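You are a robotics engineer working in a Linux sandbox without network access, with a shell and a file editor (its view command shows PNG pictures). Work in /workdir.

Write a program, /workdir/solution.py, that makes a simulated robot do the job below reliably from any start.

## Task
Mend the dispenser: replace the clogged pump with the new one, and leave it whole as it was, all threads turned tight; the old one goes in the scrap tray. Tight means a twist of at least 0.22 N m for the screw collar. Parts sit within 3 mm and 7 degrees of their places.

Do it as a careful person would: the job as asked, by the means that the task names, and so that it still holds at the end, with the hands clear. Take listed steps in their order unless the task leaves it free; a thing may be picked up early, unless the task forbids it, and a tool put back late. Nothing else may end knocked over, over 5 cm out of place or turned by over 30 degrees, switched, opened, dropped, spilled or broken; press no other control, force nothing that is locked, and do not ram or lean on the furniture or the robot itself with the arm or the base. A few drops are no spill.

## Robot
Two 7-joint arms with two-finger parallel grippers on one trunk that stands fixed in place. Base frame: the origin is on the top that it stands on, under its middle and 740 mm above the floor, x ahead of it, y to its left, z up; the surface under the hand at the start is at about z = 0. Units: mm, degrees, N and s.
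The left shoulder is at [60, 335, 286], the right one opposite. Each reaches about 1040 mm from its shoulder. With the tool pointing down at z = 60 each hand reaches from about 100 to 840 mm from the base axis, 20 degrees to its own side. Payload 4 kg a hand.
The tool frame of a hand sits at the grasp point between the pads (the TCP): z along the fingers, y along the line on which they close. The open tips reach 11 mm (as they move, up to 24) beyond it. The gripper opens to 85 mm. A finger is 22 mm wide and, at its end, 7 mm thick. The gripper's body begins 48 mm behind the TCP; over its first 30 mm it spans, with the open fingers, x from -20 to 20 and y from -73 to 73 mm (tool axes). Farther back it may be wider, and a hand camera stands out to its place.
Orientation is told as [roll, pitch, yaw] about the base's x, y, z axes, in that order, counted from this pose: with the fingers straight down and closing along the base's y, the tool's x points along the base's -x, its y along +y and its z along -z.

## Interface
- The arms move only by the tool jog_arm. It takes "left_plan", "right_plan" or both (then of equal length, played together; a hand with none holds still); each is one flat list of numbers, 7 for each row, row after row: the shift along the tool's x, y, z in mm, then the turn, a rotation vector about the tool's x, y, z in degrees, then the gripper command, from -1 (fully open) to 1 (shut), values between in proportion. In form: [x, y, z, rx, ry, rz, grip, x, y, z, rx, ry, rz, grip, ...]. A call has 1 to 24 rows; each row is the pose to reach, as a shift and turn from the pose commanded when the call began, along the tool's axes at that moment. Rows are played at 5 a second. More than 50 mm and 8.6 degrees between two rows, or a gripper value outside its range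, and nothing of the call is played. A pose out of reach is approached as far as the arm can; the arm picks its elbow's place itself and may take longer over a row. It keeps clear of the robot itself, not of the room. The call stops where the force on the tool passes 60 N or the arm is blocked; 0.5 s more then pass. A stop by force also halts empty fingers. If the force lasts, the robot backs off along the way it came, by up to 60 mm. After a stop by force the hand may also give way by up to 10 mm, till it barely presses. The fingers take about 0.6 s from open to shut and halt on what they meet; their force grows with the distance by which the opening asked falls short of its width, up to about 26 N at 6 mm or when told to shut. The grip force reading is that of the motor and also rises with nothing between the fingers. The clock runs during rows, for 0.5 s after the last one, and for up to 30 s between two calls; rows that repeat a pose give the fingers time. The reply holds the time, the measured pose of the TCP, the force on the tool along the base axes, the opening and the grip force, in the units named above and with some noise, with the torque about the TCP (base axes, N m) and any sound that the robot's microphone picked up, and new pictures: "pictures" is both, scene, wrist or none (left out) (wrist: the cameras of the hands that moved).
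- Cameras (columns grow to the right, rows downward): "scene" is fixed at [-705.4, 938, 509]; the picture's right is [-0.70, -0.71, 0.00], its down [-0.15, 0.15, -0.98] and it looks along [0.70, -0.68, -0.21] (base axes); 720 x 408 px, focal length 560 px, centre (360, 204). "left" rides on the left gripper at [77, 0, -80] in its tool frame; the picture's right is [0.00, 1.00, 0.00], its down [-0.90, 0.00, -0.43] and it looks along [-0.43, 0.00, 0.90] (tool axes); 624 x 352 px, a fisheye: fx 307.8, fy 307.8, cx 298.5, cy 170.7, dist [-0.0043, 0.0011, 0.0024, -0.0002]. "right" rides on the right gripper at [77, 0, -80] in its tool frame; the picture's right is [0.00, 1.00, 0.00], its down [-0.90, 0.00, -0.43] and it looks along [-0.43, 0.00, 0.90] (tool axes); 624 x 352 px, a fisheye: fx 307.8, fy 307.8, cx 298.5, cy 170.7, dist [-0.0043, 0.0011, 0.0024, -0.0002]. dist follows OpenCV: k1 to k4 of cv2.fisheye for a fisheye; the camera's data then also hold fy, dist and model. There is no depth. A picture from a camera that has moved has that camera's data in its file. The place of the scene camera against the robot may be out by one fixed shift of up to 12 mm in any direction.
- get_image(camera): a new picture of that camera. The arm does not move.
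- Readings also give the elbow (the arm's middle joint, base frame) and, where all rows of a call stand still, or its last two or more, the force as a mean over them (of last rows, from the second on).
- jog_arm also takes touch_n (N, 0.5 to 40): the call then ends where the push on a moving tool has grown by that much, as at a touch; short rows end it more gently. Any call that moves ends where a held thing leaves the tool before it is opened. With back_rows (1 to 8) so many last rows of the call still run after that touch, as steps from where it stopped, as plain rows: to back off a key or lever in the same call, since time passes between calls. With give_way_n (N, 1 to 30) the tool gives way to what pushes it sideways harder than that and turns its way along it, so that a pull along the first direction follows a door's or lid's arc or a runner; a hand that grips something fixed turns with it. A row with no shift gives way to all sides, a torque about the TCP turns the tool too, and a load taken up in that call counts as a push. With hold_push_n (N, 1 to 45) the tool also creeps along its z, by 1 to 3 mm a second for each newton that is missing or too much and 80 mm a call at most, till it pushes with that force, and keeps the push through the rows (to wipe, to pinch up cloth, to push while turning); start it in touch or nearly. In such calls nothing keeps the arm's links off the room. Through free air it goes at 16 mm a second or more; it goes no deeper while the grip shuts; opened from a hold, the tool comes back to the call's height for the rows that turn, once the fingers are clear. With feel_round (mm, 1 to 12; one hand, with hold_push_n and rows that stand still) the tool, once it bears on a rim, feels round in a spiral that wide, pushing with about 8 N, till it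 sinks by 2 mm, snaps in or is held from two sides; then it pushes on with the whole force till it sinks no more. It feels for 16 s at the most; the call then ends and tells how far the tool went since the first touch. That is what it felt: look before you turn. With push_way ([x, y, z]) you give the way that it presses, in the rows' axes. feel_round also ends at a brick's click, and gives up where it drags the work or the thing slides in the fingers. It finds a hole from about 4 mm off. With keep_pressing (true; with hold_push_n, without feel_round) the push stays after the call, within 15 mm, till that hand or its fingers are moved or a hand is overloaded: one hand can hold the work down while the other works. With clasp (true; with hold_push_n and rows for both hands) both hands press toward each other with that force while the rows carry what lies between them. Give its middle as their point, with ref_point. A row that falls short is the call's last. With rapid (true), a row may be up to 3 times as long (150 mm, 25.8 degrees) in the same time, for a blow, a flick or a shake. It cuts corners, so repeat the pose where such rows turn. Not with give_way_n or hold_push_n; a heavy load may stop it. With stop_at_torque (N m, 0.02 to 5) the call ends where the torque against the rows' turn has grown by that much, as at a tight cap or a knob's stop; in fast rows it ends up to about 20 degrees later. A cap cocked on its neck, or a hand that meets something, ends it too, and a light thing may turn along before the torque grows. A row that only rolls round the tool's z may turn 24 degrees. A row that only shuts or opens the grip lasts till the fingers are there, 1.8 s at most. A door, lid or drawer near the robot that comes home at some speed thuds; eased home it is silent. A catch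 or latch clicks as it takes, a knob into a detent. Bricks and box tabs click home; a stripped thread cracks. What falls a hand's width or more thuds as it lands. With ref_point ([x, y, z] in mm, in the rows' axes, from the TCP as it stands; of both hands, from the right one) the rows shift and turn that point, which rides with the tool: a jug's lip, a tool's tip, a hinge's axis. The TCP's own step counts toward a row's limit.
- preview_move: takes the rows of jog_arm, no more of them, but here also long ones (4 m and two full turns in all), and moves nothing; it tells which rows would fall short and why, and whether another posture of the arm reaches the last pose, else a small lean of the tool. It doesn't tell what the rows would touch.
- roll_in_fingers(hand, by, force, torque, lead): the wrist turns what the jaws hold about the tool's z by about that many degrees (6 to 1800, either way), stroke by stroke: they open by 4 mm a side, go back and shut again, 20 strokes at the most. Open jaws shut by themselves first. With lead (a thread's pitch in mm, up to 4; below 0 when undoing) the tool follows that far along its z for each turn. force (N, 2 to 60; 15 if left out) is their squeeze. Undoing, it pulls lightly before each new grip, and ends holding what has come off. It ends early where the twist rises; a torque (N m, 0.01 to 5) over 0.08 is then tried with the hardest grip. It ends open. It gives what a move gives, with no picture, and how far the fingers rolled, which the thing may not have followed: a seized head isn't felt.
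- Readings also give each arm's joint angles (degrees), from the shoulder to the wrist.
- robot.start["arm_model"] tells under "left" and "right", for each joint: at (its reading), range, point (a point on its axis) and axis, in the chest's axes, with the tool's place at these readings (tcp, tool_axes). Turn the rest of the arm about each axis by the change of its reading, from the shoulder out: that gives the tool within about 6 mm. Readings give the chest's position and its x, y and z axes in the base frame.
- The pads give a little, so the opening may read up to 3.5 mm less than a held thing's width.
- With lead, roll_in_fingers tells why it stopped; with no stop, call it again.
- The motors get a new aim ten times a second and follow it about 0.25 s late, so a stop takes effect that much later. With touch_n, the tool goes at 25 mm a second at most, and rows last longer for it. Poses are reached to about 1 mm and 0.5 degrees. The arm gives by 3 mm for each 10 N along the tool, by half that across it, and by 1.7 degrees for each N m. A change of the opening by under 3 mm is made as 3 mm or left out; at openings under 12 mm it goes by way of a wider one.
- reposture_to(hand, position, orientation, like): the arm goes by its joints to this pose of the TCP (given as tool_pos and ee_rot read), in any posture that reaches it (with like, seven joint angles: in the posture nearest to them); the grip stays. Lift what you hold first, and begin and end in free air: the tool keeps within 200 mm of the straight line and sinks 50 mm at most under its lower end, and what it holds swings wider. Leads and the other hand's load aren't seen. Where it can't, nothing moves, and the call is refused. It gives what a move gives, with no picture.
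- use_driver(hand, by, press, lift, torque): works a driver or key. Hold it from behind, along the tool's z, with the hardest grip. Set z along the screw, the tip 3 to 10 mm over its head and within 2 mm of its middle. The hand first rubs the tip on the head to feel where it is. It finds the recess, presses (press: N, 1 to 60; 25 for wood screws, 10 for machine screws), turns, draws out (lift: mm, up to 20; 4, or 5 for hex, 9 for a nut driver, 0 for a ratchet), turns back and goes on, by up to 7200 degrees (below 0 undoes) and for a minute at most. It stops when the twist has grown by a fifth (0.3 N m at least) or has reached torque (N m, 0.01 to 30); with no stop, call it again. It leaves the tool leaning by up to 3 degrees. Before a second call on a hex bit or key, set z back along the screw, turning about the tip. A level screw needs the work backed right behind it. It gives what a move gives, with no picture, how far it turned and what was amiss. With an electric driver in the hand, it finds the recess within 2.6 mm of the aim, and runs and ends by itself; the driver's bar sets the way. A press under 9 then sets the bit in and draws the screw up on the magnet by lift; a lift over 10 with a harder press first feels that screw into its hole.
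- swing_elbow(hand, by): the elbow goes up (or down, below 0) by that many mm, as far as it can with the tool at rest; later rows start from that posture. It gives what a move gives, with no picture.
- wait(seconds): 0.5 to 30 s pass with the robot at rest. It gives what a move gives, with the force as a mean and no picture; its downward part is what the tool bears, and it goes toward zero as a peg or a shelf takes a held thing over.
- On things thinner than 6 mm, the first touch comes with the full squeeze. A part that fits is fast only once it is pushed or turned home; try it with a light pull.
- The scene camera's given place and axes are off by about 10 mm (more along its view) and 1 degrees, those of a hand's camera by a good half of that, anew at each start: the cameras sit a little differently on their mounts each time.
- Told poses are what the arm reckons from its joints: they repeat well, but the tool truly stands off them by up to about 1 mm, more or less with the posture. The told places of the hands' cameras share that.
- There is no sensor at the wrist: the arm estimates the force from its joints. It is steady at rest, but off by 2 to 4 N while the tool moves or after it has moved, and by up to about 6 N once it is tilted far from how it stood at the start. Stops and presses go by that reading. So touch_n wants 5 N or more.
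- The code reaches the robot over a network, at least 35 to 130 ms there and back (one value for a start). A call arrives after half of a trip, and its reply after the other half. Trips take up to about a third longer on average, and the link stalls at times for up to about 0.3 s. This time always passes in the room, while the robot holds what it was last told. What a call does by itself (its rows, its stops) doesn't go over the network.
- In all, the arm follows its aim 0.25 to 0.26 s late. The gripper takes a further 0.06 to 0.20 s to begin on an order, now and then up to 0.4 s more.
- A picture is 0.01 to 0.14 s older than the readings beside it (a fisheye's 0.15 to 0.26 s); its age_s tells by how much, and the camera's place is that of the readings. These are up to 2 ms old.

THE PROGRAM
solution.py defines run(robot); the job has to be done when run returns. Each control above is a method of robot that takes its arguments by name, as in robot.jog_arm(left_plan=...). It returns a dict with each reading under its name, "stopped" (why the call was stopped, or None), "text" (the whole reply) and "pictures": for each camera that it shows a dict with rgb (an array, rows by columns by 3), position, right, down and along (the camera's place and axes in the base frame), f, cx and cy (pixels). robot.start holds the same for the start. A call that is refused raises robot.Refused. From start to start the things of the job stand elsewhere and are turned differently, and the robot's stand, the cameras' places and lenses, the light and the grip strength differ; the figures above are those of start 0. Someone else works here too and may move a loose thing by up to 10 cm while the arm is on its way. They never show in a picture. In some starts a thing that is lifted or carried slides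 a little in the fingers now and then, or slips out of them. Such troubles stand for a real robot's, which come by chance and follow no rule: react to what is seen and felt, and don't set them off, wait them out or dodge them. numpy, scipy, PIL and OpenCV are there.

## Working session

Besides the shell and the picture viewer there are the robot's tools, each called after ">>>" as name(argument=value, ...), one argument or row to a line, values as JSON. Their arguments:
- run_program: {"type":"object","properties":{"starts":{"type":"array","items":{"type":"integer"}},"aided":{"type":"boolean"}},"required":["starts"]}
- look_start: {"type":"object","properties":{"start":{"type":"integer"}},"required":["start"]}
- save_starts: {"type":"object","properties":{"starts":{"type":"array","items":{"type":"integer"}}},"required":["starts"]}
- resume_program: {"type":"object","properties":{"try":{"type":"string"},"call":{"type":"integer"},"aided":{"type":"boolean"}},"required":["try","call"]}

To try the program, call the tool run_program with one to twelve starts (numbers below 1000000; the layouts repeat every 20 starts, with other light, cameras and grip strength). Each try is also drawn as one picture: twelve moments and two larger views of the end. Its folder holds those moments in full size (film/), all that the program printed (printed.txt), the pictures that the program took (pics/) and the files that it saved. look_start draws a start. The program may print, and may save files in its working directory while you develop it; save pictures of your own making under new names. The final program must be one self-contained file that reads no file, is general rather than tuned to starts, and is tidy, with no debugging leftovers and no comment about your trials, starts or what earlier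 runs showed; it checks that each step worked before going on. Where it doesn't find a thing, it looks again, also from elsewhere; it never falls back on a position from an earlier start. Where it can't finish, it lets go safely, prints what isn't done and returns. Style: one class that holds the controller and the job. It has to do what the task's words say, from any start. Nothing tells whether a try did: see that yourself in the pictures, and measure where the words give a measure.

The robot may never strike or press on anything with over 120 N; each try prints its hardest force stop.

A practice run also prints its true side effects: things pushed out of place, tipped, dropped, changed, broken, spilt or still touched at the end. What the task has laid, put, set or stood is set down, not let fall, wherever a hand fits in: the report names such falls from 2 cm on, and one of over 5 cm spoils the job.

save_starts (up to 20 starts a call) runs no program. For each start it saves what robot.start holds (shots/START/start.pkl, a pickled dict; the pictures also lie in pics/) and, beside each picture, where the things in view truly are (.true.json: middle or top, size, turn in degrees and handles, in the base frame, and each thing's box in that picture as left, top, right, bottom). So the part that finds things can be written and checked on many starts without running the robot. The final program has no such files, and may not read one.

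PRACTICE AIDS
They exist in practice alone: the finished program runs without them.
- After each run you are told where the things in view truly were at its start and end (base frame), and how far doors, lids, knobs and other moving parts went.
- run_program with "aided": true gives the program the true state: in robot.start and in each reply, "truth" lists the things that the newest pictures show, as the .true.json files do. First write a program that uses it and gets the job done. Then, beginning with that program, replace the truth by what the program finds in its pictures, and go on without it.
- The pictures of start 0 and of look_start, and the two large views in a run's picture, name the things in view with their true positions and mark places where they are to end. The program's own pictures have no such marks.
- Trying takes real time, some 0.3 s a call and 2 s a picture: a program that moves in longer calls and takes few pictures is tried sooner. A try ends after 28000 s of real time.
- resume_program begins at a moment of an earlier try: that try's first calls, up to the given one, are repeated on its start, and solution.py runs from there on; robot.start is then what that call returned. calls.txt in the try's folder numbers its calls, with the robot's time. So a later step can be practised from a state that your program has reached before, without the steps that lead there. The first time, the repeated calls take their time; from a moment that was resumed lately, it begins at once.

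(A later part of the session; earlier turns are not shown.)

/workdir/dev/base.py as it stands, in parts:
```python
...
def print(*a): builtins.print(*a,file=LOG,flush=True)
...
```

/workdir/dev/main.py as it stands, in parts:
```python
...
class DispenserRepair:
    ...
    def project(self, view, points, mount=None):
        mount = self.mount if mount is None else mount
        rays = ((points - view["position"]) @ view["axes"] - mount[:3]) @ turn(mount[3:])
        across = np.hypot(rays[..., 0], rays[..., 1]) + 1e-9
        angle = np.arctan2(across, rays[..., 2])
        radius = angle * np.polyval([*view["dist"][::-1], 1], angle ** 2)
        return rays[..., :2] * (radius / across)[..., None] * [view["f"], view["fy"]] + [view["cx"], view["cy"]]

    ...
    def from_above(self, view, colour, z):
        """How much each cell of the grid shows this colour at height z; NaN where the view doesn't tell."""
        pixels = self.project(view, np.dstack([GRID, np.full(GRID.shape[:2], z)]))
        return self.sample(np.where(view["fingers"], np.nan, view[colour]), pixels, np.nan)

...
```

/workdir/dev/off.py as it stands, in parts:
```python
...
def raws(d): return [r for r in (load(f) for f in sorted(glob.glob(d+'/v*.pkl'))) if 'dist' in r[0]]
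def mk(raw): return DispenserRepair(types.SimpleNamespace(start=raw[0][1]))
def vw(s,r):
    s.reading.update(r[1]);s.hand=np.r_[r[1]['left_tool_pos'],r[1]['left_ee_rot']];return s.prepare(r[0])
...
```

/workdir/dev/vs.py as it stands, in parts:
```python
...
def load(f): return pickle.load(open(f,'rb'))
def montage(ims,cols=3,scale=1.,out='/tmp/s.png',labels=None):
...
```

>>> run_program(
  starts=[0,3,9,12,13,19,1,2,4,5,6,7],
  aided=true,
)

```text
start 0: the program ran to its end; ended at 337 s after 209 calls; force stops 0; side effects: none; picture: runs/017_start0/film.png
truly, at the start (base frame, mm): new pump middle [194.0, 305.0, 116.0], turned -90.0 degrees; stroke sleeve middle [154.0, 105.0, 173.0], turned -90.0 degrees; pump head middle [127.0, 105.0, 218.0], turned -90.0 degrees; screw collar middle [154.0, 105.0, 146.0], turned -90.0 degrees; clogged pump middle [154.0, 105.0, 123.0], turned -90.0 degrees; scrap tray top [134.0, -195.0, 4.0], turned -90.0 degrees; leaflet middle [382.0, -186.0, 133.0], turned -90.0 degrees
truly, at the end (base frame, mm): new pump middle [194.0, 305.0, 116.0], turned -90.0 degrees; stroke sleeve middle [390.0, 241.0, 10.0], turned 0.0 degrees; pump head middle [320.0, 165.0, 16.0], turned -89.0 degrees; screw collar middle [317.0, 255.0, 10.0], turned -11.0 degrees; clogged pump middle [154.0, 105.0, 123.0], turned -91.0 degrees; scrap tray top [134.0, -195.0, 4.0], turned -90.0 degrees; leaflet middle [382.0, -186.0, 133.0], turned -90.0 degrees; slow hardener can middle [154.0, 105.0, 79.0], turned -90.0 degrees
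Trying again: the wall is in the way.
Trying again: the wall is in the way.
Trying again: the wall is in the way.
Trying again: the wall is in the way.
Stopped: the wall is in the way. Not done: lay the clogged pump in the scrap tray; put in the new pump; screw the collar tight; put the stroke sleeve back; put the pump head back.

start 3: the program ran to its end; ended at 298 s after 172 calls; force stops 0; side effects: none; picture: runs/017_start3/film.png
truly, at the start (base frame, mm): new pump middle [194.0, 305.0, 116.0], turned -90.0 degrees; stroke sleeve middle [154.0, 105.0, 173.0], turned -90.0 degrees; pump head middle [127.0, 105.0, 218.0], turned -90.0 degrees; screw collar middle [154.0, 105.0, 146.0], turned -90.0 degrees; clogged pump middle [154.0, 105.0, 123.0], turned -90.0 degrees; scrap tray top [134.0, -195.0, 4.0], turned -90.0 degrees; leaflet middle [385.0, -182.0, 133.0], turned -89.0 degrees
truly, at the end (base frame, mm): new pump middle [194.0, 305.0, 116.0], turned -90.0 degrees; stroke sleeve middle [374.0, 150.0, 10.0], turned -90.0 degrees; pump head middle [289.0, 210.0, 16.0], turned -90.0 degrees; screw collar middle [375.0, 255.0, 10.0], turned -10.0 degrees; clogged pump middle [154.0, 105.0, 123.0], turned -89.0 degrees; scrap tray top [134.0, -195.0, 4.0], turned -90.0 degrees; leaflet middle [385.0, -182.0, 133.0], turned -89.0 degrees; slow hardener can middle [154.0, 105.0, 79.0], turned -89.0 degrees
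Trying again: the wall is in the way.
Trying again: the wall is in the way.
Trying again: the wall is in the way.
Trying again: the wall is in the way.
Stopped: the wall is in the way. Not done: lay the clogged pump in the scrap tray; put in the new pump; screw the collar tight; put the stroke sleeve back; put the pump head back.

start 9: the program ran to its end; ended at 313 s after 173 calls; force stops 0; side effects: none; picture: runs/017_start9/film.png
truly, at the start (base frame, mm): new pump middle [194.0, 305.0, 116.0], turned -90.0 degrees; stroke sleeve middle [154.0, 105.0, 173.0], turned -90.0 degrees; pump head middle [127.0, 105.0, 218.0], turned -90.0 degrees; screw collar middle [154.0, 105.0, 146.0], turned -90.0 degrees; clogged pump middle [154.0, 105.0, 123.0], turned -90.0 degrees; scrap tray top [134.0, -195.0, 4.0], turned -90.0 degrees; leaflet middle [393.0, -165.0, 133.0], turned -90.0 degrees
truly, at the end (base frame, mm): new pump middle [194.0, 305.0, 116.0], turned -90.0 degrees; stroke sleeve middle [390.0, 240.0, 10.0], turned 0.0 degrees; pump head middle [318.0, 164.0, 16.0], turned -90.0 degrees; screw collar middle [315.0, 255.0, 10.0], turned -11.0 degrees; clogged pump middle [154.0, 106.0, 123.0], turned -90.0 degrees; scrap tray top [134.0, -195.0, 4.0], turned -90.0 degrees; leaflet middle [393.0, -165.0, 133.0], turned -90.0 degrees; slow hardener can middle [154.0, 106.0, 79.0], turned -90.0 degrees
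Trying again: the wall is in the way.
Trying again: the wall is in the way.
Trying again: the wall is in the way.
Trying again: the wall is in the way.
Stopped: the wall is in the way. Not done: lay the clogged pump in the scrap tray; put in the new pump; screw the collar tight; put the stroke sleeve back; put the pump head back.

start 12: the program ran to its end; ended at 332 s after 184 calls; force stops 0; side effects: none; picture: runs/017_start12/film.png
truly, at the start (base frame, mm): new pump middle [194.0, 305.0, 116.0], turned -90.0 degrees; stroke sleeve middle [154.0, 105.0, 173.0], turned -90.0 degrees; pump head middle [127.0, 105.0, 218.0], turned -90.0 degrees; screw collar middle [154.0, 105.0, 146.0], turned -90.0 degrees; clogged pump middle [154.0, 105.0, 123.0], turned -90.0 degrees; scrap tray top [134.0, -195.0, 4.0], turned -90.0 degrees; leaflet middle [393.0, -165.0, 133.0], turned -90.0 degrees
truly, at the end (base frame, mm): new pump middle [194.0, 305.0, 116.0], turned -90.0 degrees; stroke sleeve middle [314.0, 269.0, 10.0], turned -73.0 degrees; pump head middle [318.0, 164.0, 16.0], turned -90.0 degrees; screw collar middle [389.0, 226.0, 10.0], turned 105.0 degrees; clogged pump middle [153.0, 106.0, 123.0], turned -90.0 degrees; scrap tray top [134.0, -195.0, 4.0], turned -90.0 degrees; leaflet middle [393.0, -165.0, 133.0], turned -90.0 degrees; slow hardener can middle [153.0, 106.0, 79.0], turned -90.0 degrees
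Trying again: the wall is in the way.
Trying again: the wall is in the way.
Trying again: the wall is in the way.
Trying again: the wall is in the way.
Stopped: the wall is in the way. Not done: lay the clogged pump in the scrap tray; put in the new pump; screw the collar tight; put the stroke sleeve back; put the pump head back.

start 13: the program ran to its end; ended at 362 s after 217 calls; force stops 0; side effects: none; picture: runs/017_start13/film.png
truly, at the start (base frame, mm): new pump middle [194.0, 305.0, 116.0], turned -90.0 degrees; stroke sleeve middle [154.0, 105.0, 173.0], turned -90.0 degrees; pump head middle [127.0, 105.0, 218.0], turned -90.0 degrees; screw collar middle [154.0, 105.0, 146.0], turned -90.0 degrees; clogged pump middle [154.0, 105.0, 123.0], turned -90.0 degrees; scrap tray top [134.0, -195.0, 4.0], turned -90.0 degrees; leaflet middle [393.0, -165.0, 133.0], turned -90.0 degrees
truly, at the end (base frame, mm): new pump middle [194.0, 305.0, 116.0], turned -90.0 degrees; stroke sleeve middle [360.0, 299.0, 10.0], turned 0.0 degrees; pump head middle [334.0, 209.0, 16.0], turned -90.0 degrees; screw collar middle [345.0, 136.0, 10.0], turned 80.0 degrees; clogged pump middle [154.0, 105.0, 123.0], turned -87.0 degrees; scrap tray top [134.0, -195.0, 4.0], turned -90.0 degrees; leaflet middle [393.0, -165.0, 133.0], turned -90.0 degrees; slow hardener can middle [153.0, 106.0, 79.0], turned -90.0 degrees
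Trying again: the wall is in the way.
Trying again: the wall is in the way.
Trying again: the wall is in the way.
Trying again: the wall is in the way.
Stopped: the wall is in the way. Not done: lay the clogged pump in the scrap tray; put in the new pump; screw the collar tight; put the stroke sleeve back; put the pump head back.

start 19: the program ran to its end; ended at 291 s after 174 calls; force stops 0; side effects: none; picture: runs/017_start19/film.png
truly, at the start (base frame, mm): new pump middle [194.0, 305.0, 116.0], turned -90.0 degrees; stroke sleeve middle [154.0, 105.0, 173.0], turned -90.0 degrees; pump head middle [127.0, 105.0, 218.0], turned -90.0 degrees; screw collar middle [154.0, 105.0, 146.0], turned -90.0 degrees; clogged pump middle [154.0, 105.0, 123.0], turned -90.0 degrees; scrap tray top [134.0, -195.0, 4.0], turned -90.0 degrees; leaflet middle [393.0, -165.0, 133.0], turned -90.0 degrees
truly, at the end (base frame, mm): new pump middle [194.0, 305.0, 116.0], turned -90.0 degrees; stroke sleeve middle [375.0, 149.0, 10.0], turned -105.0 degrees; pump head middle [288.0, 210.0, 16.0], turned -90.0 degrees; screw collar middle [374.0, 271.0, 10.0], turned -12.0 degrees; clogged pump middle [154.0, 105.0, 123.0], turned -89.0 degrees; scrap tray top [134.0, -195.0, 4.0], turned -90.0 degrees; leaflet middle [393.0, -165.0, 133.0], turned -90.0 degrees; slow hardener can middle [154.0, 105.0, 79.0], turned -89.0 degrees
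Trying again: the wall is in the way.
Trying again: the wall is in the way.
Trying again: the wall is in the way.
Trying again: the wall is in the way.
Stopped: the wall is in the way. Not done: lay the clogged pump in the scrap tray; put in the new pump; screw the collar tight; put the stroke sleeve back; put the pump head back.

start 1: the program ran to its end; ended at 303 s after 175 calls; force stops 0; side effects: none; picture: runs/017_start1/film.png
truly, at the start (base frame, mm): new pump middle [194.0, 305.0, 116.0], turned -90.0 degrees; stroke sleeve middle [154.0, 105.0, 173.0], turned -90.0 degrees; pump head middle [127.0, 105.0, 218.0], turned -90.0 degrees; screw collar middle [154.0, 105.0, 146.0], turned -90.0 degrees; clogged pump middle [154.0, 105.0, 123.0], turned -90.0 degrees; scrap tray top [134.0, -195.0, 4.0], turned -90.0 degrees; leaflet middle [387.0, -141.0, 133.0], turned -89.0 degrees
truly, at the end (base frame, mm): new pump middle [194.0, 305.0, 116.0], turned -90.0 degrees; stroke sleeve middle [360.0, 254.0, 10.0], turned 0.0 degrees; pump head middle [304.0, 180.0, 16.0], turned -90.0 degrees; screw collar middle [405.0, 164.0, 10.0], turned 79.0 degrees; clogged pump middle [154.0, 106.0, 123.0], turned -90.0 degrees; scrap tray top [134.0, -195.0, 4.0], turned -90.0 degrees; leaflet middle [387.0, -141.0, 133.0], turned -89.0 degrees; slow hardener can middle [154.0, 106.0, 79.0], turned -90.0 degrees
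Trying again: the wall is in the way.
Trying again: the wall is in the way.
Trying again: the wall is in the way.
Trying again: the wall is in the way.
Stopped: the wall is in the way. Not done: lay the clogged pump in the scrap tray; put in the new pump; screw the collar tight; put the stroke sleeve back; put the pump head back.

start 2: the program ran to its end; ended at 293 s after 175 calls; force stops 0; side effects: none; picture: runs/017_start2/film.png
truly, at the start (base frame, mm): new pump middle [194.0, 305.0, 116.0], turned -90.0 degrees; stroke sleeve middle [154.0, 105.0, 173.0], turned -90.0 degrees; pump head middle [127.0, 105.0, 218.0], turned -90.0 degrees; screw collar middle [154.0, 105.0, 146.0], turned -90.0 degrees; clogged pump middle [154.0, 105.0, 123.0], turned -90.0 degrees; scrap tray top [134.0, -195.0, 4.0], turned -90.0 degrees; leaflet middle [388.0, -188.0, 133.0], turned -89.0 degrees
truly, at the end (base frame, mm): new pump middle [194.0, 305.0, 116.0], turned -90.0 degrees; stroke sleeve middle [375.0, 166.0, 10.0], turned -90.0 degrees; pump head middle [288.0, 225.0, 16.0], turned -88.0 degrees; screw collar middle [374.0, 285.0, 10.0], turned -11.0 degrees; clogged pump middle [154.0, 105.0, 123.0], turned -90.0 degrees; scrap tray top [134.0, -195.0, 4.0], turned -90.0 degrees; leaflet middle [388.0, -188.0, 133.0], turned -89.0 degrees; slow hardener can middle [154.0, 105.0, 79.0], turned -90.0 degrees
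Trying again: the wall is in the way.
Trying again: the wall is in the way.
Trying again: the wall is in the way.
Trying again: the wall is in the way.
Stopped: the wall is in the way. Not done: lay the clogged pump in the scrap tray; put in the new pump; screw the collar tight; put the stroke sleeve back; put the pump head back.

start 4: the program ran to its end; ended at 340 s after 216 calls; force stops 0; side effects: none; picture: runs/017_start4/film.png
truly, at the start (base frame, mm): new pump middle [194.0, 305.0, 116.0], turned -90.0 degrees; stroke sleeve middle [154.0, 105.0, 173.0], turned -90.0 degrees; pump head middle [127.0, 105.0, 218.0], turned -90.0 degrees; screw collar middle [154.0, 105.0, 146.0], turned -90.0 degrees; clogged pump middle [154.0, 105.0, 123.0], turned -90.0 degrees; scrap tray top [134.0, -195.0, 4.0], turned -90.0 degrees; leaflet middle [393.0, -165.0, 133.0], turned -90.0 degrees
truly, at the end (base frame, mm): new pump middle [194.0, 305.0, 116.0], turned -90.0 degrees; stroke sleeve middle [270.0, 150.0, 10.0], turned -90.0 degrees; pump head middle [123.0, -30.0, 16.0], turned -89.0 degrees; screw collar middle [-61.0, -135.0, 10.0], turned -11.0 degrees; clogged pump middle [154.0, 105.0, 123.0], turned -89.0 degrees; scrap tray top [134.0, -195.0, 4.0], turned -90.0 degrees; slow hardener can middle [154.0, 105.0, 79.0], turned -89.0 degrees; leaflet middle [393.0, -165.0, 133.0], turned -90.0 degrees; scrap tray middle [134.0, -195.0, 16.0], turned -90.0 degrees
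Trying again: the hand did not reach [142.  31. 373.]: out of reach.
Trying again: the hand did not reach [142.  31. 373.]: out of reach.
Trying again: the hand did not reach [142.  32. 373.]: out of reach.
Trying again: the hand did not reach [142.  31. 373.]: out of reach.
Stopped: the hand did not reach [142.  32. 373.]: out of reach. Not done: lay the clogged pump in the scrap tray; put in the new pump; screw the collar tight; put the stroke sleeve back; put the pump head back.
While clearing the hand: the hand did not reach [142.  31. 420.]: out of reach.

start 5: the program ran to its end; ended at 297 s after 174 calls; force stops 0; side effects: none; picture: runs/017_start5/film.png
truly, at the start (base frame, mm): new pump middle [194.0, 305.0, 116.0], turned -90.0 degrees; stroke sleeve middle [154.0, 105.0, 173.0], turned -90.0 degrees; pump head middle [127.0, 105.0, 218.0], turned -90.0 degrees; screw collar middle [154.0, 105.0, 146.0], turned -90.0 degrees; clogged pump middle [154.0, 105.0, 123.0], turned -90.0 degrees; scrap tray top [134.0, -195.0, 4.0], turned -90.0 degrees; leaflet middle [393.0, -165.0, 133.0], turned -90.0 degrees
truly, at the end (base frame, mm): new pump middle [194.0, 305.0, 116.0], turned -90.0 degrees; stroke sleeve middle [375.0, 149.0, 10.0], turned -90.0 degrees; pump head middle [289.0, 210.0, 16.0], turned -90.0 degrees; screw collar middle [375.0, 255.0, 10.0], turned -11.0 degrees; clogged pump middle [154.0, 105.0, 123.0], turned -90.0 degrees; scrap tray top [134.0, -195.0, 4.0], turned -90.0 degrees; leaflet middle [393.0, -165.0, 133.0], turned -90.0 degrees; slow hardener can middle [154.0, 105.0, 79.0], turned -90.0 degrees
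Trying again: the wall is in the way.
Trying again: the wall is in the way.
Trying again: the wall is in the way.
Trying again: the wall is in the way.
Stopped: the wall is in the way. Not done: lay the clogged pump in the scrap tray; put in the new pump; screw the collar tight; put the stroke sleeve back; put the pump head back.

start 6: the program ran to its end; ended at 286 s after 173 calls; force stops 0; side effects: none; picture: runs/017_start6/film.png
truly, at the start (base frame, mm): new pump middle [194.0, 305.0, 116.0], turned -90.0 degrees; stroke sleeve middle [154.0, 105.0, 173.0], turned -90.0 degrees; pump head middle [127.0, 105.0, 218.0], turned -90.0 degrees; screw collar middle [154.0, 105.0, 146.0], turned -90.0 degrees; clogged pump middle [154.0, 105.0, 123.0], turned -90.0 degrees; scrap tray top [134.0, -195.0, 4.0], turned -90.0 degrees; leaflet middle [393.0, -165.0, 133.0], turned -90.0 degrees
truly, at the end (base frame, mm): new pump middle [194.0, 305.0, 116.0], turned -90.0 degrees; stroke sleeve middle [376.0, 150.0, 10.0], turned -90.0 degrees; pump head middle [288.0, 210.0, 16.0], turned -90.0 degrees; screw collar middle [376.0, 255.0, 10.0], turned -11.0 degrees; clogged pump middle [154.0, 106.0, 123.0], turned -90.0 degrees; scrap tray top [134.0, -195.0, 4.0], turned -90.0 degrees; leaflet middle [393.0, -165.0, 133.0], turned -90.0 degrees; slow hardener can middle [154.0, 105.0, 79.0], turned -90.0 degrees
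Trying again: the wall is in the way.
Trying again: the wall is in the way.
Trying again: the wall is in the way.
Trying again: the wall is in the way.
Stopped: the wall is in the way. Not done: lay the clogged pump in the scrap tray; put in the new pump; screw the collar tight; put the stroke sleeve back; put the pump head back.

start 7: the program ran to its end; ended at 360 s after 212 calls; force stops 0; side effects: none; picture: runs/017_start7/film.png
truly, at the start (base frame, mm): new pump middle [194.0, 305.0, 116.0], turned -90.0 degrees; stroke sleeve middle [154.0, 105.0, 173.0], turned -90.0 degrees; pump head middle [127.0, 105.0, 218.0], turned -90.0 degrees; screw collar middle [154.0, 105.0, 146.0], turned -90.0 degrees; clogged pump middle [154.0, 105.0, 123.0], turned -90.0 degrees; scrap tray top [134.0, -195.0, 4.0], turned -90.0 degrees; leaflet middle [393.0, -165.0, 133.0], turned -90.0 degrees
truly, at the end (base frame, mm): new pump middle [194.0, 305.0, 116.0], turned -90.0 degrees; stroke sleeve middle [375.0, 150.0, 10.0], turned -90.0 degrees; pump head middle [289.0, 210.0, 16.0], turned -92.0 degrees; screw collar middle [376.0, 270.0, 10.0], turned -18.0 degrees; clogged pump middle [153.0, 106.0, 123.0], turned -90.0 degrees; scrap tray top [134.0, -195.0, 4.0], turned -90.0 degrees; leaflet middle [393.0, -165.0, 133.0], turned -90.0 degrees; slow hardener can middle [153.0, 106.0, 79.0], turned -90.0 degrees
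Trying again: the wall is in the way.
Trying again: the wall is in the way.
Trying again: the wall is in the way.
Trying again: the wall is in the way.
Stopped: the wall is in the way. Not done: lay the clogged pump in the scrap tray; put in the new pump; screw the collar tight; put the stroke sleeve back; put the pump head back.
```

```bash
cd /workdir && grep -n -A14 '== scrap_old_pump' runs/017_start3/log.txt | grep -v fit_part | head -24 | cut -c1-260; grep -e '- choose' runs/017_start3/log.txt | tail -3 | cut -c1-200; cat dev/off.py; cat dev/t6.py; python3 - <<'EOF'
import pickle,glob
for d in sorted(glob.glob('/workdir/runs/017_*')):
    f=sorted(glob.glob(d+'/state*.pkl'),key=lambda s:int(s.split('state')[1][:-4]))[1]
    s=pickle.load(open(f,'rb')); print(d[-10:],s['clearing'],s['far_edge'],s['tray'].round(),s['stand'][:2])
EOF
```

```text
147:== scrap_old_pump [] call 115 t 227.7
148-   #116 preview every row is in reach
149- - choose [] -> (array([154. , 105.2, 257. ,   0. ,   0. , 230. ]),) cpu 0.0
150-   #117 229.7 jog_a  [373.4, 256.3, 257.3] [0.1, 0.1, -179.9] F [2.0, 0.8, 0.9] Tz 0.06 gap 64.0 0.0 q [-2, 6, -16, 110, 1, 63, -15]  
151-   #118 231.9 jog_a  [153.4, 105.7, 257.5] [0.2, 0.1, -129.9] F [2.1, -0.6, 0.5] Tz 0.24 gap 64.0 0.0 q [-8, -11, -62, 120, -11, 65, -99]  
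152-   #120 pic v014 [('new pump', [194.0, 305.0, 116.0], -90.0, 0), ('stroke sleeve', [374.0, 150.0, 10.0], -90.0, 0), ('pump head', [289.0, 210.0, 16.0], -90.0, 0), ('screw collar', [375.0, 255.0, 10.0], -10.0, 0), ('clogged pump', [154.0, 105.0, 123.0], -89
158- - recognise ['clogged pump'] -> [154.2 105.6 150.2  -0.   -0.  186.6] cpu 0.7
159-   #121 preview every row is in reach
160- - choose [] -> (array([154.2, 105.6, 258.2,   0. ,   0. , 150. ]),) cpu 0.0
161-   #122 237.1 jog_a  [155.2, 105.6, 258.5] [-0.1, 0.0, 149.9] F [0.6, -0.5, -0.3] Tz 0.18 gap 64.0 0.0 q [10, -6, -49, 119, -5, 64, -27]  
--
174:== scrap_old_pump [] call 126 t 240.7
175-   #127 242.1 jog_a  [155.0, 105.9, 258.0] [-0.1, 0.0, 150.1] F [0.1, -0.5, -0.3] Tz 0.19 gap 60.0 0.0 q [10, -6, -49, 120, -5, 64, -27]  
176-   #128 preview every row is in reach
177- - choose [] -> (array([153.9, 104.6, 257. ,   0. ,   0. , 230. ]),) cpu 0.0
178-   #129 245.3 jog_a  [153.6, 104.5, 257.8] [-0.2, -0.1, -129.8] F [1.6, -0.1, 1.9] Tz 0.08 gap 60.0 0.1 q [-7, -10, -62, 119, -10, 65, -100]  
179-   #131 pic v016 [('new pump', [194.0, 305.0, 116.0], -90.0, 0), ('stroke sleeve', [374.0, 150.0, 10.0], -90.0, 0), ('pump head', [289.0, 210.0, 16.0], -90.0, 0), ('screw collar', [375.0, 255.0, 10.0], -10.0, 0), ('clogged pump', [154.0, 105.0, 123.0], -89
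185- - recognise ['clogged pump'] -> [154.  105.8 150.1  -0.   -0.  181. ] cpu 0.7
186-   #132 preview every row is in reach
187- - choose [] -> (array([154. , 105.8, 258.1,   0. ,   0. , 150. ]),) cpu 0.0
188-   #133 250.5 jog_a  [154.1, 105.7, 257.9] [0.3, 0.0, 149.9] F [1.7, 0.9, -0.2] Tz 0.03 gap 60.0 0.1 q [11, -7, -48, 120, -6, 64, -26]  
--
201:== scrap_old_pump [] call 137 t 254.0
202-   #138 255.4 jog_a  [154.2, 105.7, 257.8] [0.3, 0.0, 150.2] F [1.8, 0.9, -0.1] Tz 0.01 gap 60.0 0.2 q [11, -7, -48, 120, -6, 64, -26]  
 - choose [] -> (array([154. , 104.6, 257. ,   0. ,   0. , 230. ]),) cpu 0.0
 - choose [] -> (array([154.3, 106.2, 258.5,   0. ,   0. , 150. ]),) cpu 0.0
 - choose [] -> (array([166.3, 112. , 195.6,   0. , -85. , 210. ]), 12, None) cpu 0.0
import sys;sys.path.insert(0,'dev')
from vs import *
import glob,time,types
exec(open('dev/main.py').read())
np.set_printoptions(precision=1,suppress=True,linewidth=220)
def raws(d): return [r for r in (load(f) for f in sorted(glob.glob(d+'/v*.pkl'))) if 'dist' in r[0]]
def mk(raw): return DispenserRepair(types.SimpleNamespace(start=raw[0][1]))
def vw(s,r):
    s.reading.update(r[1]);s.hand=np.r_[r[1]['left_tool_pos'],r[1]['left_ee_rot']];return s.prepare(r[0])
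def draw(s,v,name,pose,col=(0,255,0),im=None):
    im=v['rgb'].copy() if im is None else im
    for u in s.outline(v,PARTS[name]['shape'],pose,[])[1]: cv2.circle(im,(int(u[0]+.5),int(u[1]+.5)),0,col,-1)
    return im
exec(open('dev/off.py').read())
M=pickle.load(open('/tmp/M.pkl','rb'));ims=[]
for d in sorted(M):
    raw=raws(d);s=mk(raw);vs=[vw(s,r) for r in raw[:4]]
    pk=s.peak;L=[]
    def peak(c):
        a=pk(c);c=c.copy();c[np.linalg.norm(GRID-a[1],axis=-1)<60]=0;b=pk(c);L.append((a[0],b[0],b[1]));return a
    s.peak=peak;t=time.time()
    s.dispenser=s.spot_dispenser(vs);s.mount=M[d];s.stand=s.spot_stand(vs);s.tray=s.spot_tray(vs)
    print(d[-8:],s.dispenser,s.stand,s.tray,['%.2f/%.2f %s'%l for l in (L[0],L[1],max(L[2:],key=lambda l:l[0]))],round(time.time()-t,1))
    s.chart_bench(vs)
    ims.append(np.dstack([s.tall_distance<0,np.clip(s.bench_margin/100,0,.7)+.3*(s.bench_margin>0),0*s.bench_margin])[::-1,::-1])
montage(ims,4,.9)
017_start0 [365.  202.5] 507.5 [ 138. -190.    0.    0.    0.    0.] [195.  302.5]
017_start1 [365. 210.] 507.5 [ 142. -190.    0.    0.    0.    0.] [195. 305.]
17_start12 [365. 205.] 507.5 [ 142. -188.    0.    0.    0.    0.] [195. 305.]
17_start13 [370. 255.] 507.5 [ 135. -200.    0.    0.    0.    0.] [195. 305.]
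17_start19 [362.5 200. ] 507.5 [ 142. -202.    0.    0.    0.    0.] [195. 305.]
017_start2 [360.  222.5] 507.5 [ 142. -190.    0.    0.    0.    0.] [465.   52.5]
017_start3 [362.5 200. ] 505.0 [ 142. -188.    0.    0.    0.    0.] [195. 305.]
017_start4 [ -2.5 197.5] 380.0 [ 135. -200.    0.    0.    0.    0.] [197.5 302.5]
017_start5 [362.5 200. ] 507.5 [ 140. -200.    0.    0.    0.    0.] [195. 305.]
017_start6 [362.5 200. ] 505.0 [ 142. -188.    0.    0.    0.    0.] [195. 305.]
017_start7 [362.5 200. ] 505.0 [ 140. -188.    0.    0.    0.    0.] [195. 305.]
017_start9 [365. 205.] 507.5 [ 140. -200.    0.    0.    0.    0.] [195. 305.]
```

```bash
cd /workdir && cat dev/vs.py; cat > /tmp/a.py <<'EOF'
exec(open('dev/off.py').read())
ims=[]
for d in ('runs/017_start4','runs/017_start2','runs/017_start13'):
    raw=raws(d);s=mk(raw);vs=[vw(s,r) for r in raw[:4]]
    print(d,s.cast)
    for v in vs[:2]:
        ims+= [v['rgb'],np.dstack([v['wood'],v['white'],v['grey']])]
montage(ims,4,.7)
EOF
python3 /tmp/a.py
```

```text
import sys,pickle,numpy as np,cv2
def load(f): return pickle.load(open(f,'rb'))
def montage(ims,cols=3,scale=1.,out='/tmp/s.png',labels=None):
    ims=[np.ascontiguousarray(i if i.ndim==3 else np.dstack([i]*3)) for i in ims]
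    ims=[(np.clip(i,0,1)*255).astype(np.uint8) if i.dtype!=np.uint8 else i for i in ims]
    ims=[cv2.resize(i,None,fx=scale,fy=scale,interpolation=cv2.INTER_AREA if scale<1 else cv2.INTER_CUBIC) for i in ims]
    h=max(i.shape[0] for i in ims);w=max(i.shape[1] for i in ims)
    W=np.zeros((h*((len(ims)+cols-1)//cols),w*cols,3),np.uint8)
    for k,i in enumerate(ims):
        if labels: cv2.putText(i,str(labels[k]),(3,12),0,.4,(0,255,0),1)
        W[(k//cols)*h:(k//cols)*h+i.shape[0],(k%cols)*w:(k%cols)*w+i.shape[1]]=i
    cv2.imwrite(out,W[...,::-1])
if __name__=='__main__':
    import argparse
    a=argparse.ArgumentParser();a.add_argument('f',nargs='+');a.add_argument('-c',type=int,default=3);a.add_argument('-s',type=float,default=1);a.add_argument('-o',default='/tmp/s.png')
    a=a.parse_args()
    D=[load(f) for f in a.f]
    montage([d[0]['rgb'] for d in D],a.c,a.s,a.o,[f[-22:]+' '+str([int(v) for v in d[1]['left_tool_pos']])+str(int(d[1]['left_ee_rot'][2])) for f,d in zip(a.f,D)])
runs/017_start4 [1. 1. 1.]
runs/017_start2 [1. 1. 1.]
runs/017_start13 [1.1 1.  0.9]
```

View /tmp/s.png

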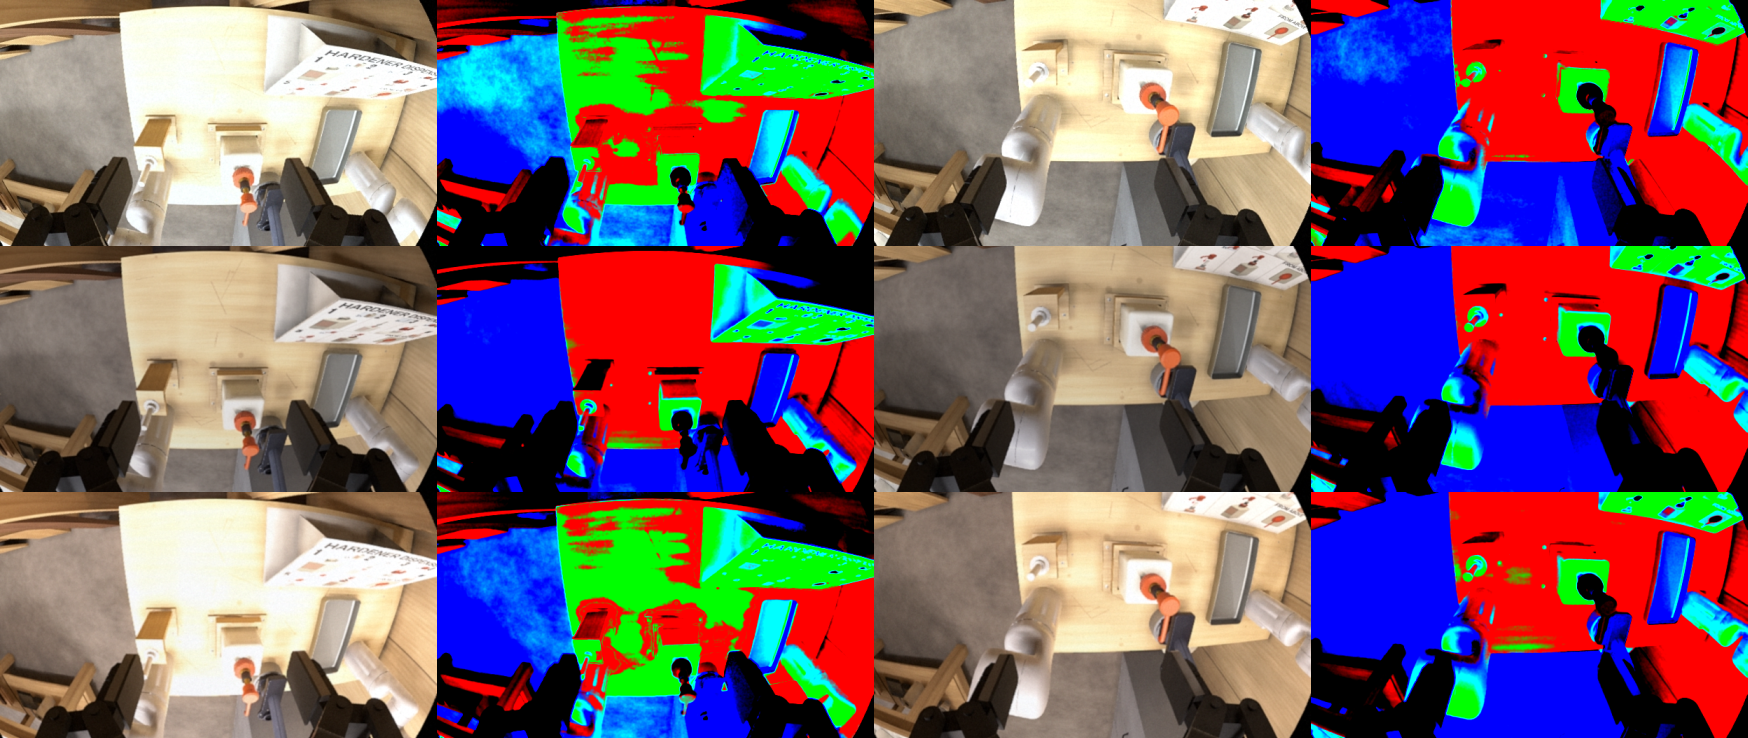

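```bash
cd /workdir && cat > /tmp/a.py <<'EOF'
exec(open('dev/off.py').read())
ims=[]
for d in sorted(glob.glob('runs/017_*')):
    raw=raws(d);s=mk(raw);vs=[vw(s,r) for r in raw[:4]]
    s.mount=load(sorted(glob.glob(d+'/state*.pkl'),key=len)[-1])['mount']
    out=[]
    for v in vs:
        px=s.project(v,np.array([[380,220,0.],[280,180,0]]))
        out.append((int(v['rgb'].mean()),round(float((v['rgb'][...,1]>245).mean()),2),[list(map(int,cv2.blur(v['rgb'],(5,5))[int(p[1]),int(p[0])])) for p in px[:1] if 0<p[0]<624 and 0<p[1]<352]))
    print(d[-8:],(s.cast*100).round(),out)
    if d[-2:] in('t4','13','t2'):
        ims+=[vs[3]['rgb']]+[np.nan_to_num(np.dstack([s.from_above(v,c,0) for c in('wood','white','grey')]))[::-1,::-1] for v in (vs[0],vs[3])]
montage(ims,3,.8)
EOF
python3 /tmp/a.py
```

```text
7_start0 [100. 100. 101.] [(150, 0.17, [[244, 252, 228]]), (146, 0.09, []), (136, 0.03, []), (157, 0.13, [[251, 241, 204]])]
7_start1 [102. 100.  97.] [(123, 0.0, [[235, 219, 176]]), (113, 0.0, []), (116, 0.0, []), (122, 0.0, [[210, 186, 144]])]
_start12 [106. 100. 100.] [(120, 0.0, [[225, 197, 160]]), (101, 0.0, []), (113, 0.0, []), (112, 0.0, [[194, 165, 133]])]
_start13 [108. 100.  94.] [(161, 0.24, [[250, 250, 242]]), (138, 0.03, []), (125, 0.0, []), (150, 0.0, [[228, 224, 188]])]
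_start19 [110. 100.  87.] [(132, 0.0, [[237, 226, 179]]), (125, 0.0, []), (117, 0.0, []), (140, 0.0, [[246, 216, 157]])]
7_start2 [104. 100.  97.] [(120, 0.0, [[227, 207, 167]]), (111, 0.0, []), (112, 0.0, []), (118, 0.0, [[212, 186, 146]])]
7_start3 [107. 100.  92.] [(131, 0.02, [[254, 230, 175]]), (134, 0.02, []), (136, 0.03, []), (138, 0.03, [[254, 222, 166]])]
7_start4 [101. 100.  97.] [(165, 0.28, [[253, 255, 248]]), (154, 0.14, []), (138, 0.04, []), (179, 0.32, [[255, 254, 247]])]
7_start5 [100. 100. 102.] [(166, 0.28, [[254, 255, 254]]), (140, 0.04, []), (135, 0.02, []), (163, 0.18, [[254, 252, 221]])]
7_start6 [108. 100.  94.] [(131, 0.01, [[253, 224, 175]]), (125, 0.0, []), (119, 0.0, []), (130, 0.0, [[239, 203, 154]])]
7_start7 [105. 100.  95.] [(133, 0.04, [[249, 233, 186]]), (143, 0.08, []), (135, 0.03, []), (140, 0.04, [[247, 216, 167]])]
7_start9 [108. 100.  90.] [(156, 0.24, [[255, 255, 209]]), (139, 0.04, []), (133, 0.01, []), (161, 0.15, [[255, 238, 175]])]
```

View /tmp/s.png

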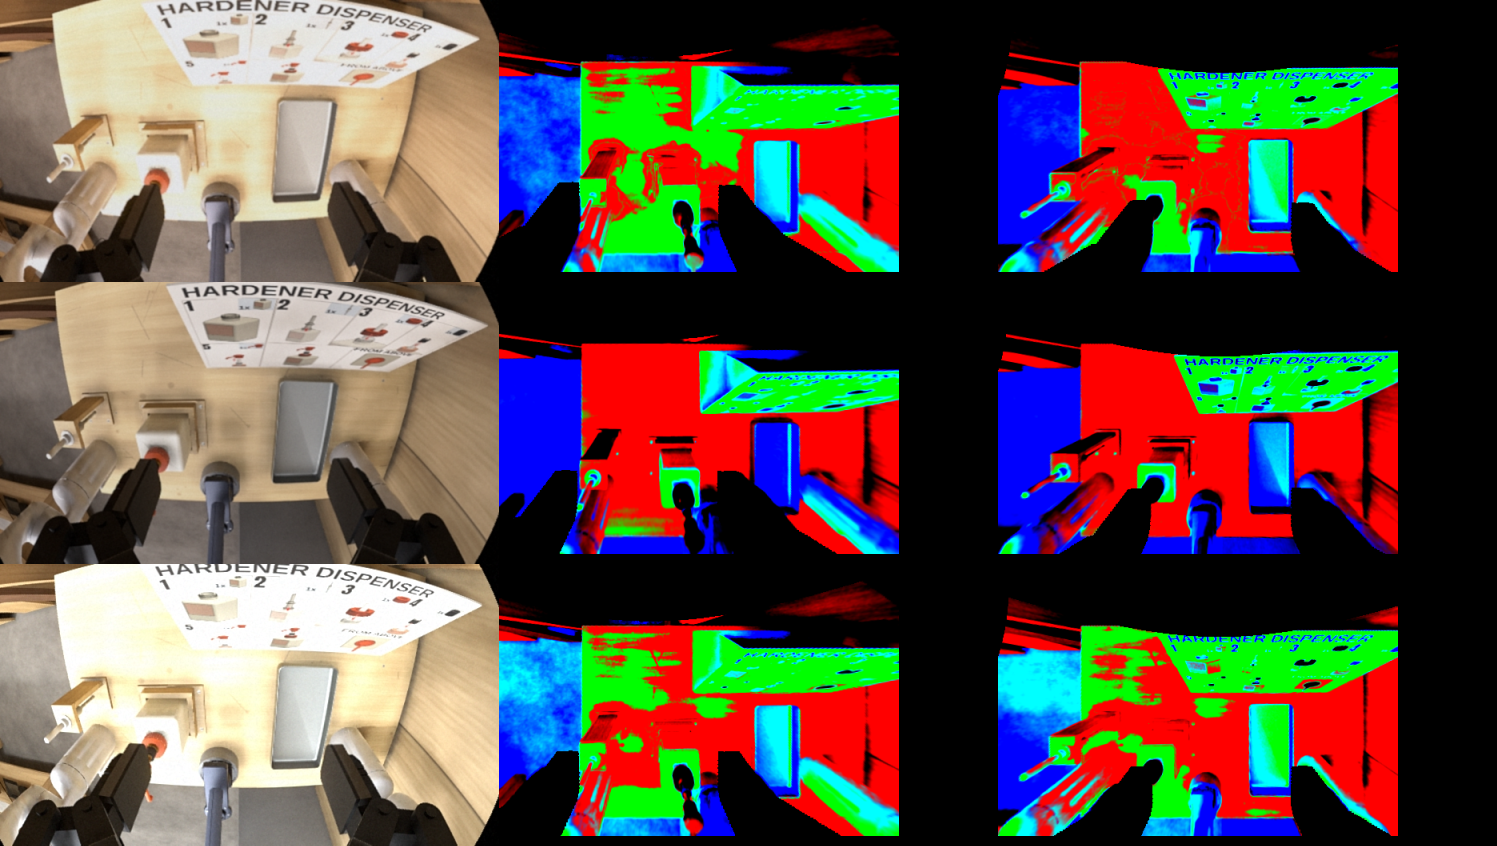

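```bash
cd /workdir && cat > /tmp/a.py <<'EOF'
exec(open('dev/off.py').read())
ims=[]
for d in ('runs/017_start4','runs/017_start5','runs/017_start13'):
    raw=raws(d);s=mk(raw);vs=[vw(s,r) for r in raw[:7]]
    ims+=[v['rgb'] for v in vs[4:]]
    print([(round(float((v['rgb'][...,1]>245).mean()),2)) for v in vs])
montage(ims,3,.8)
EOF
python3 /tmp/a.py; ls -d runs/01[3-7]_* | wc -l; nproc
```

```text
[0.28, 0.14, 0.04, 0.32, 0.22, 0.05, 0.41]
[0.28, 0.04, 0.02, 0.18, 0.05, 0.02, 0.14]
[0.24, 0.03, 0.0, 0.0, 0.12, 0.0, 0.02]
36
2
```

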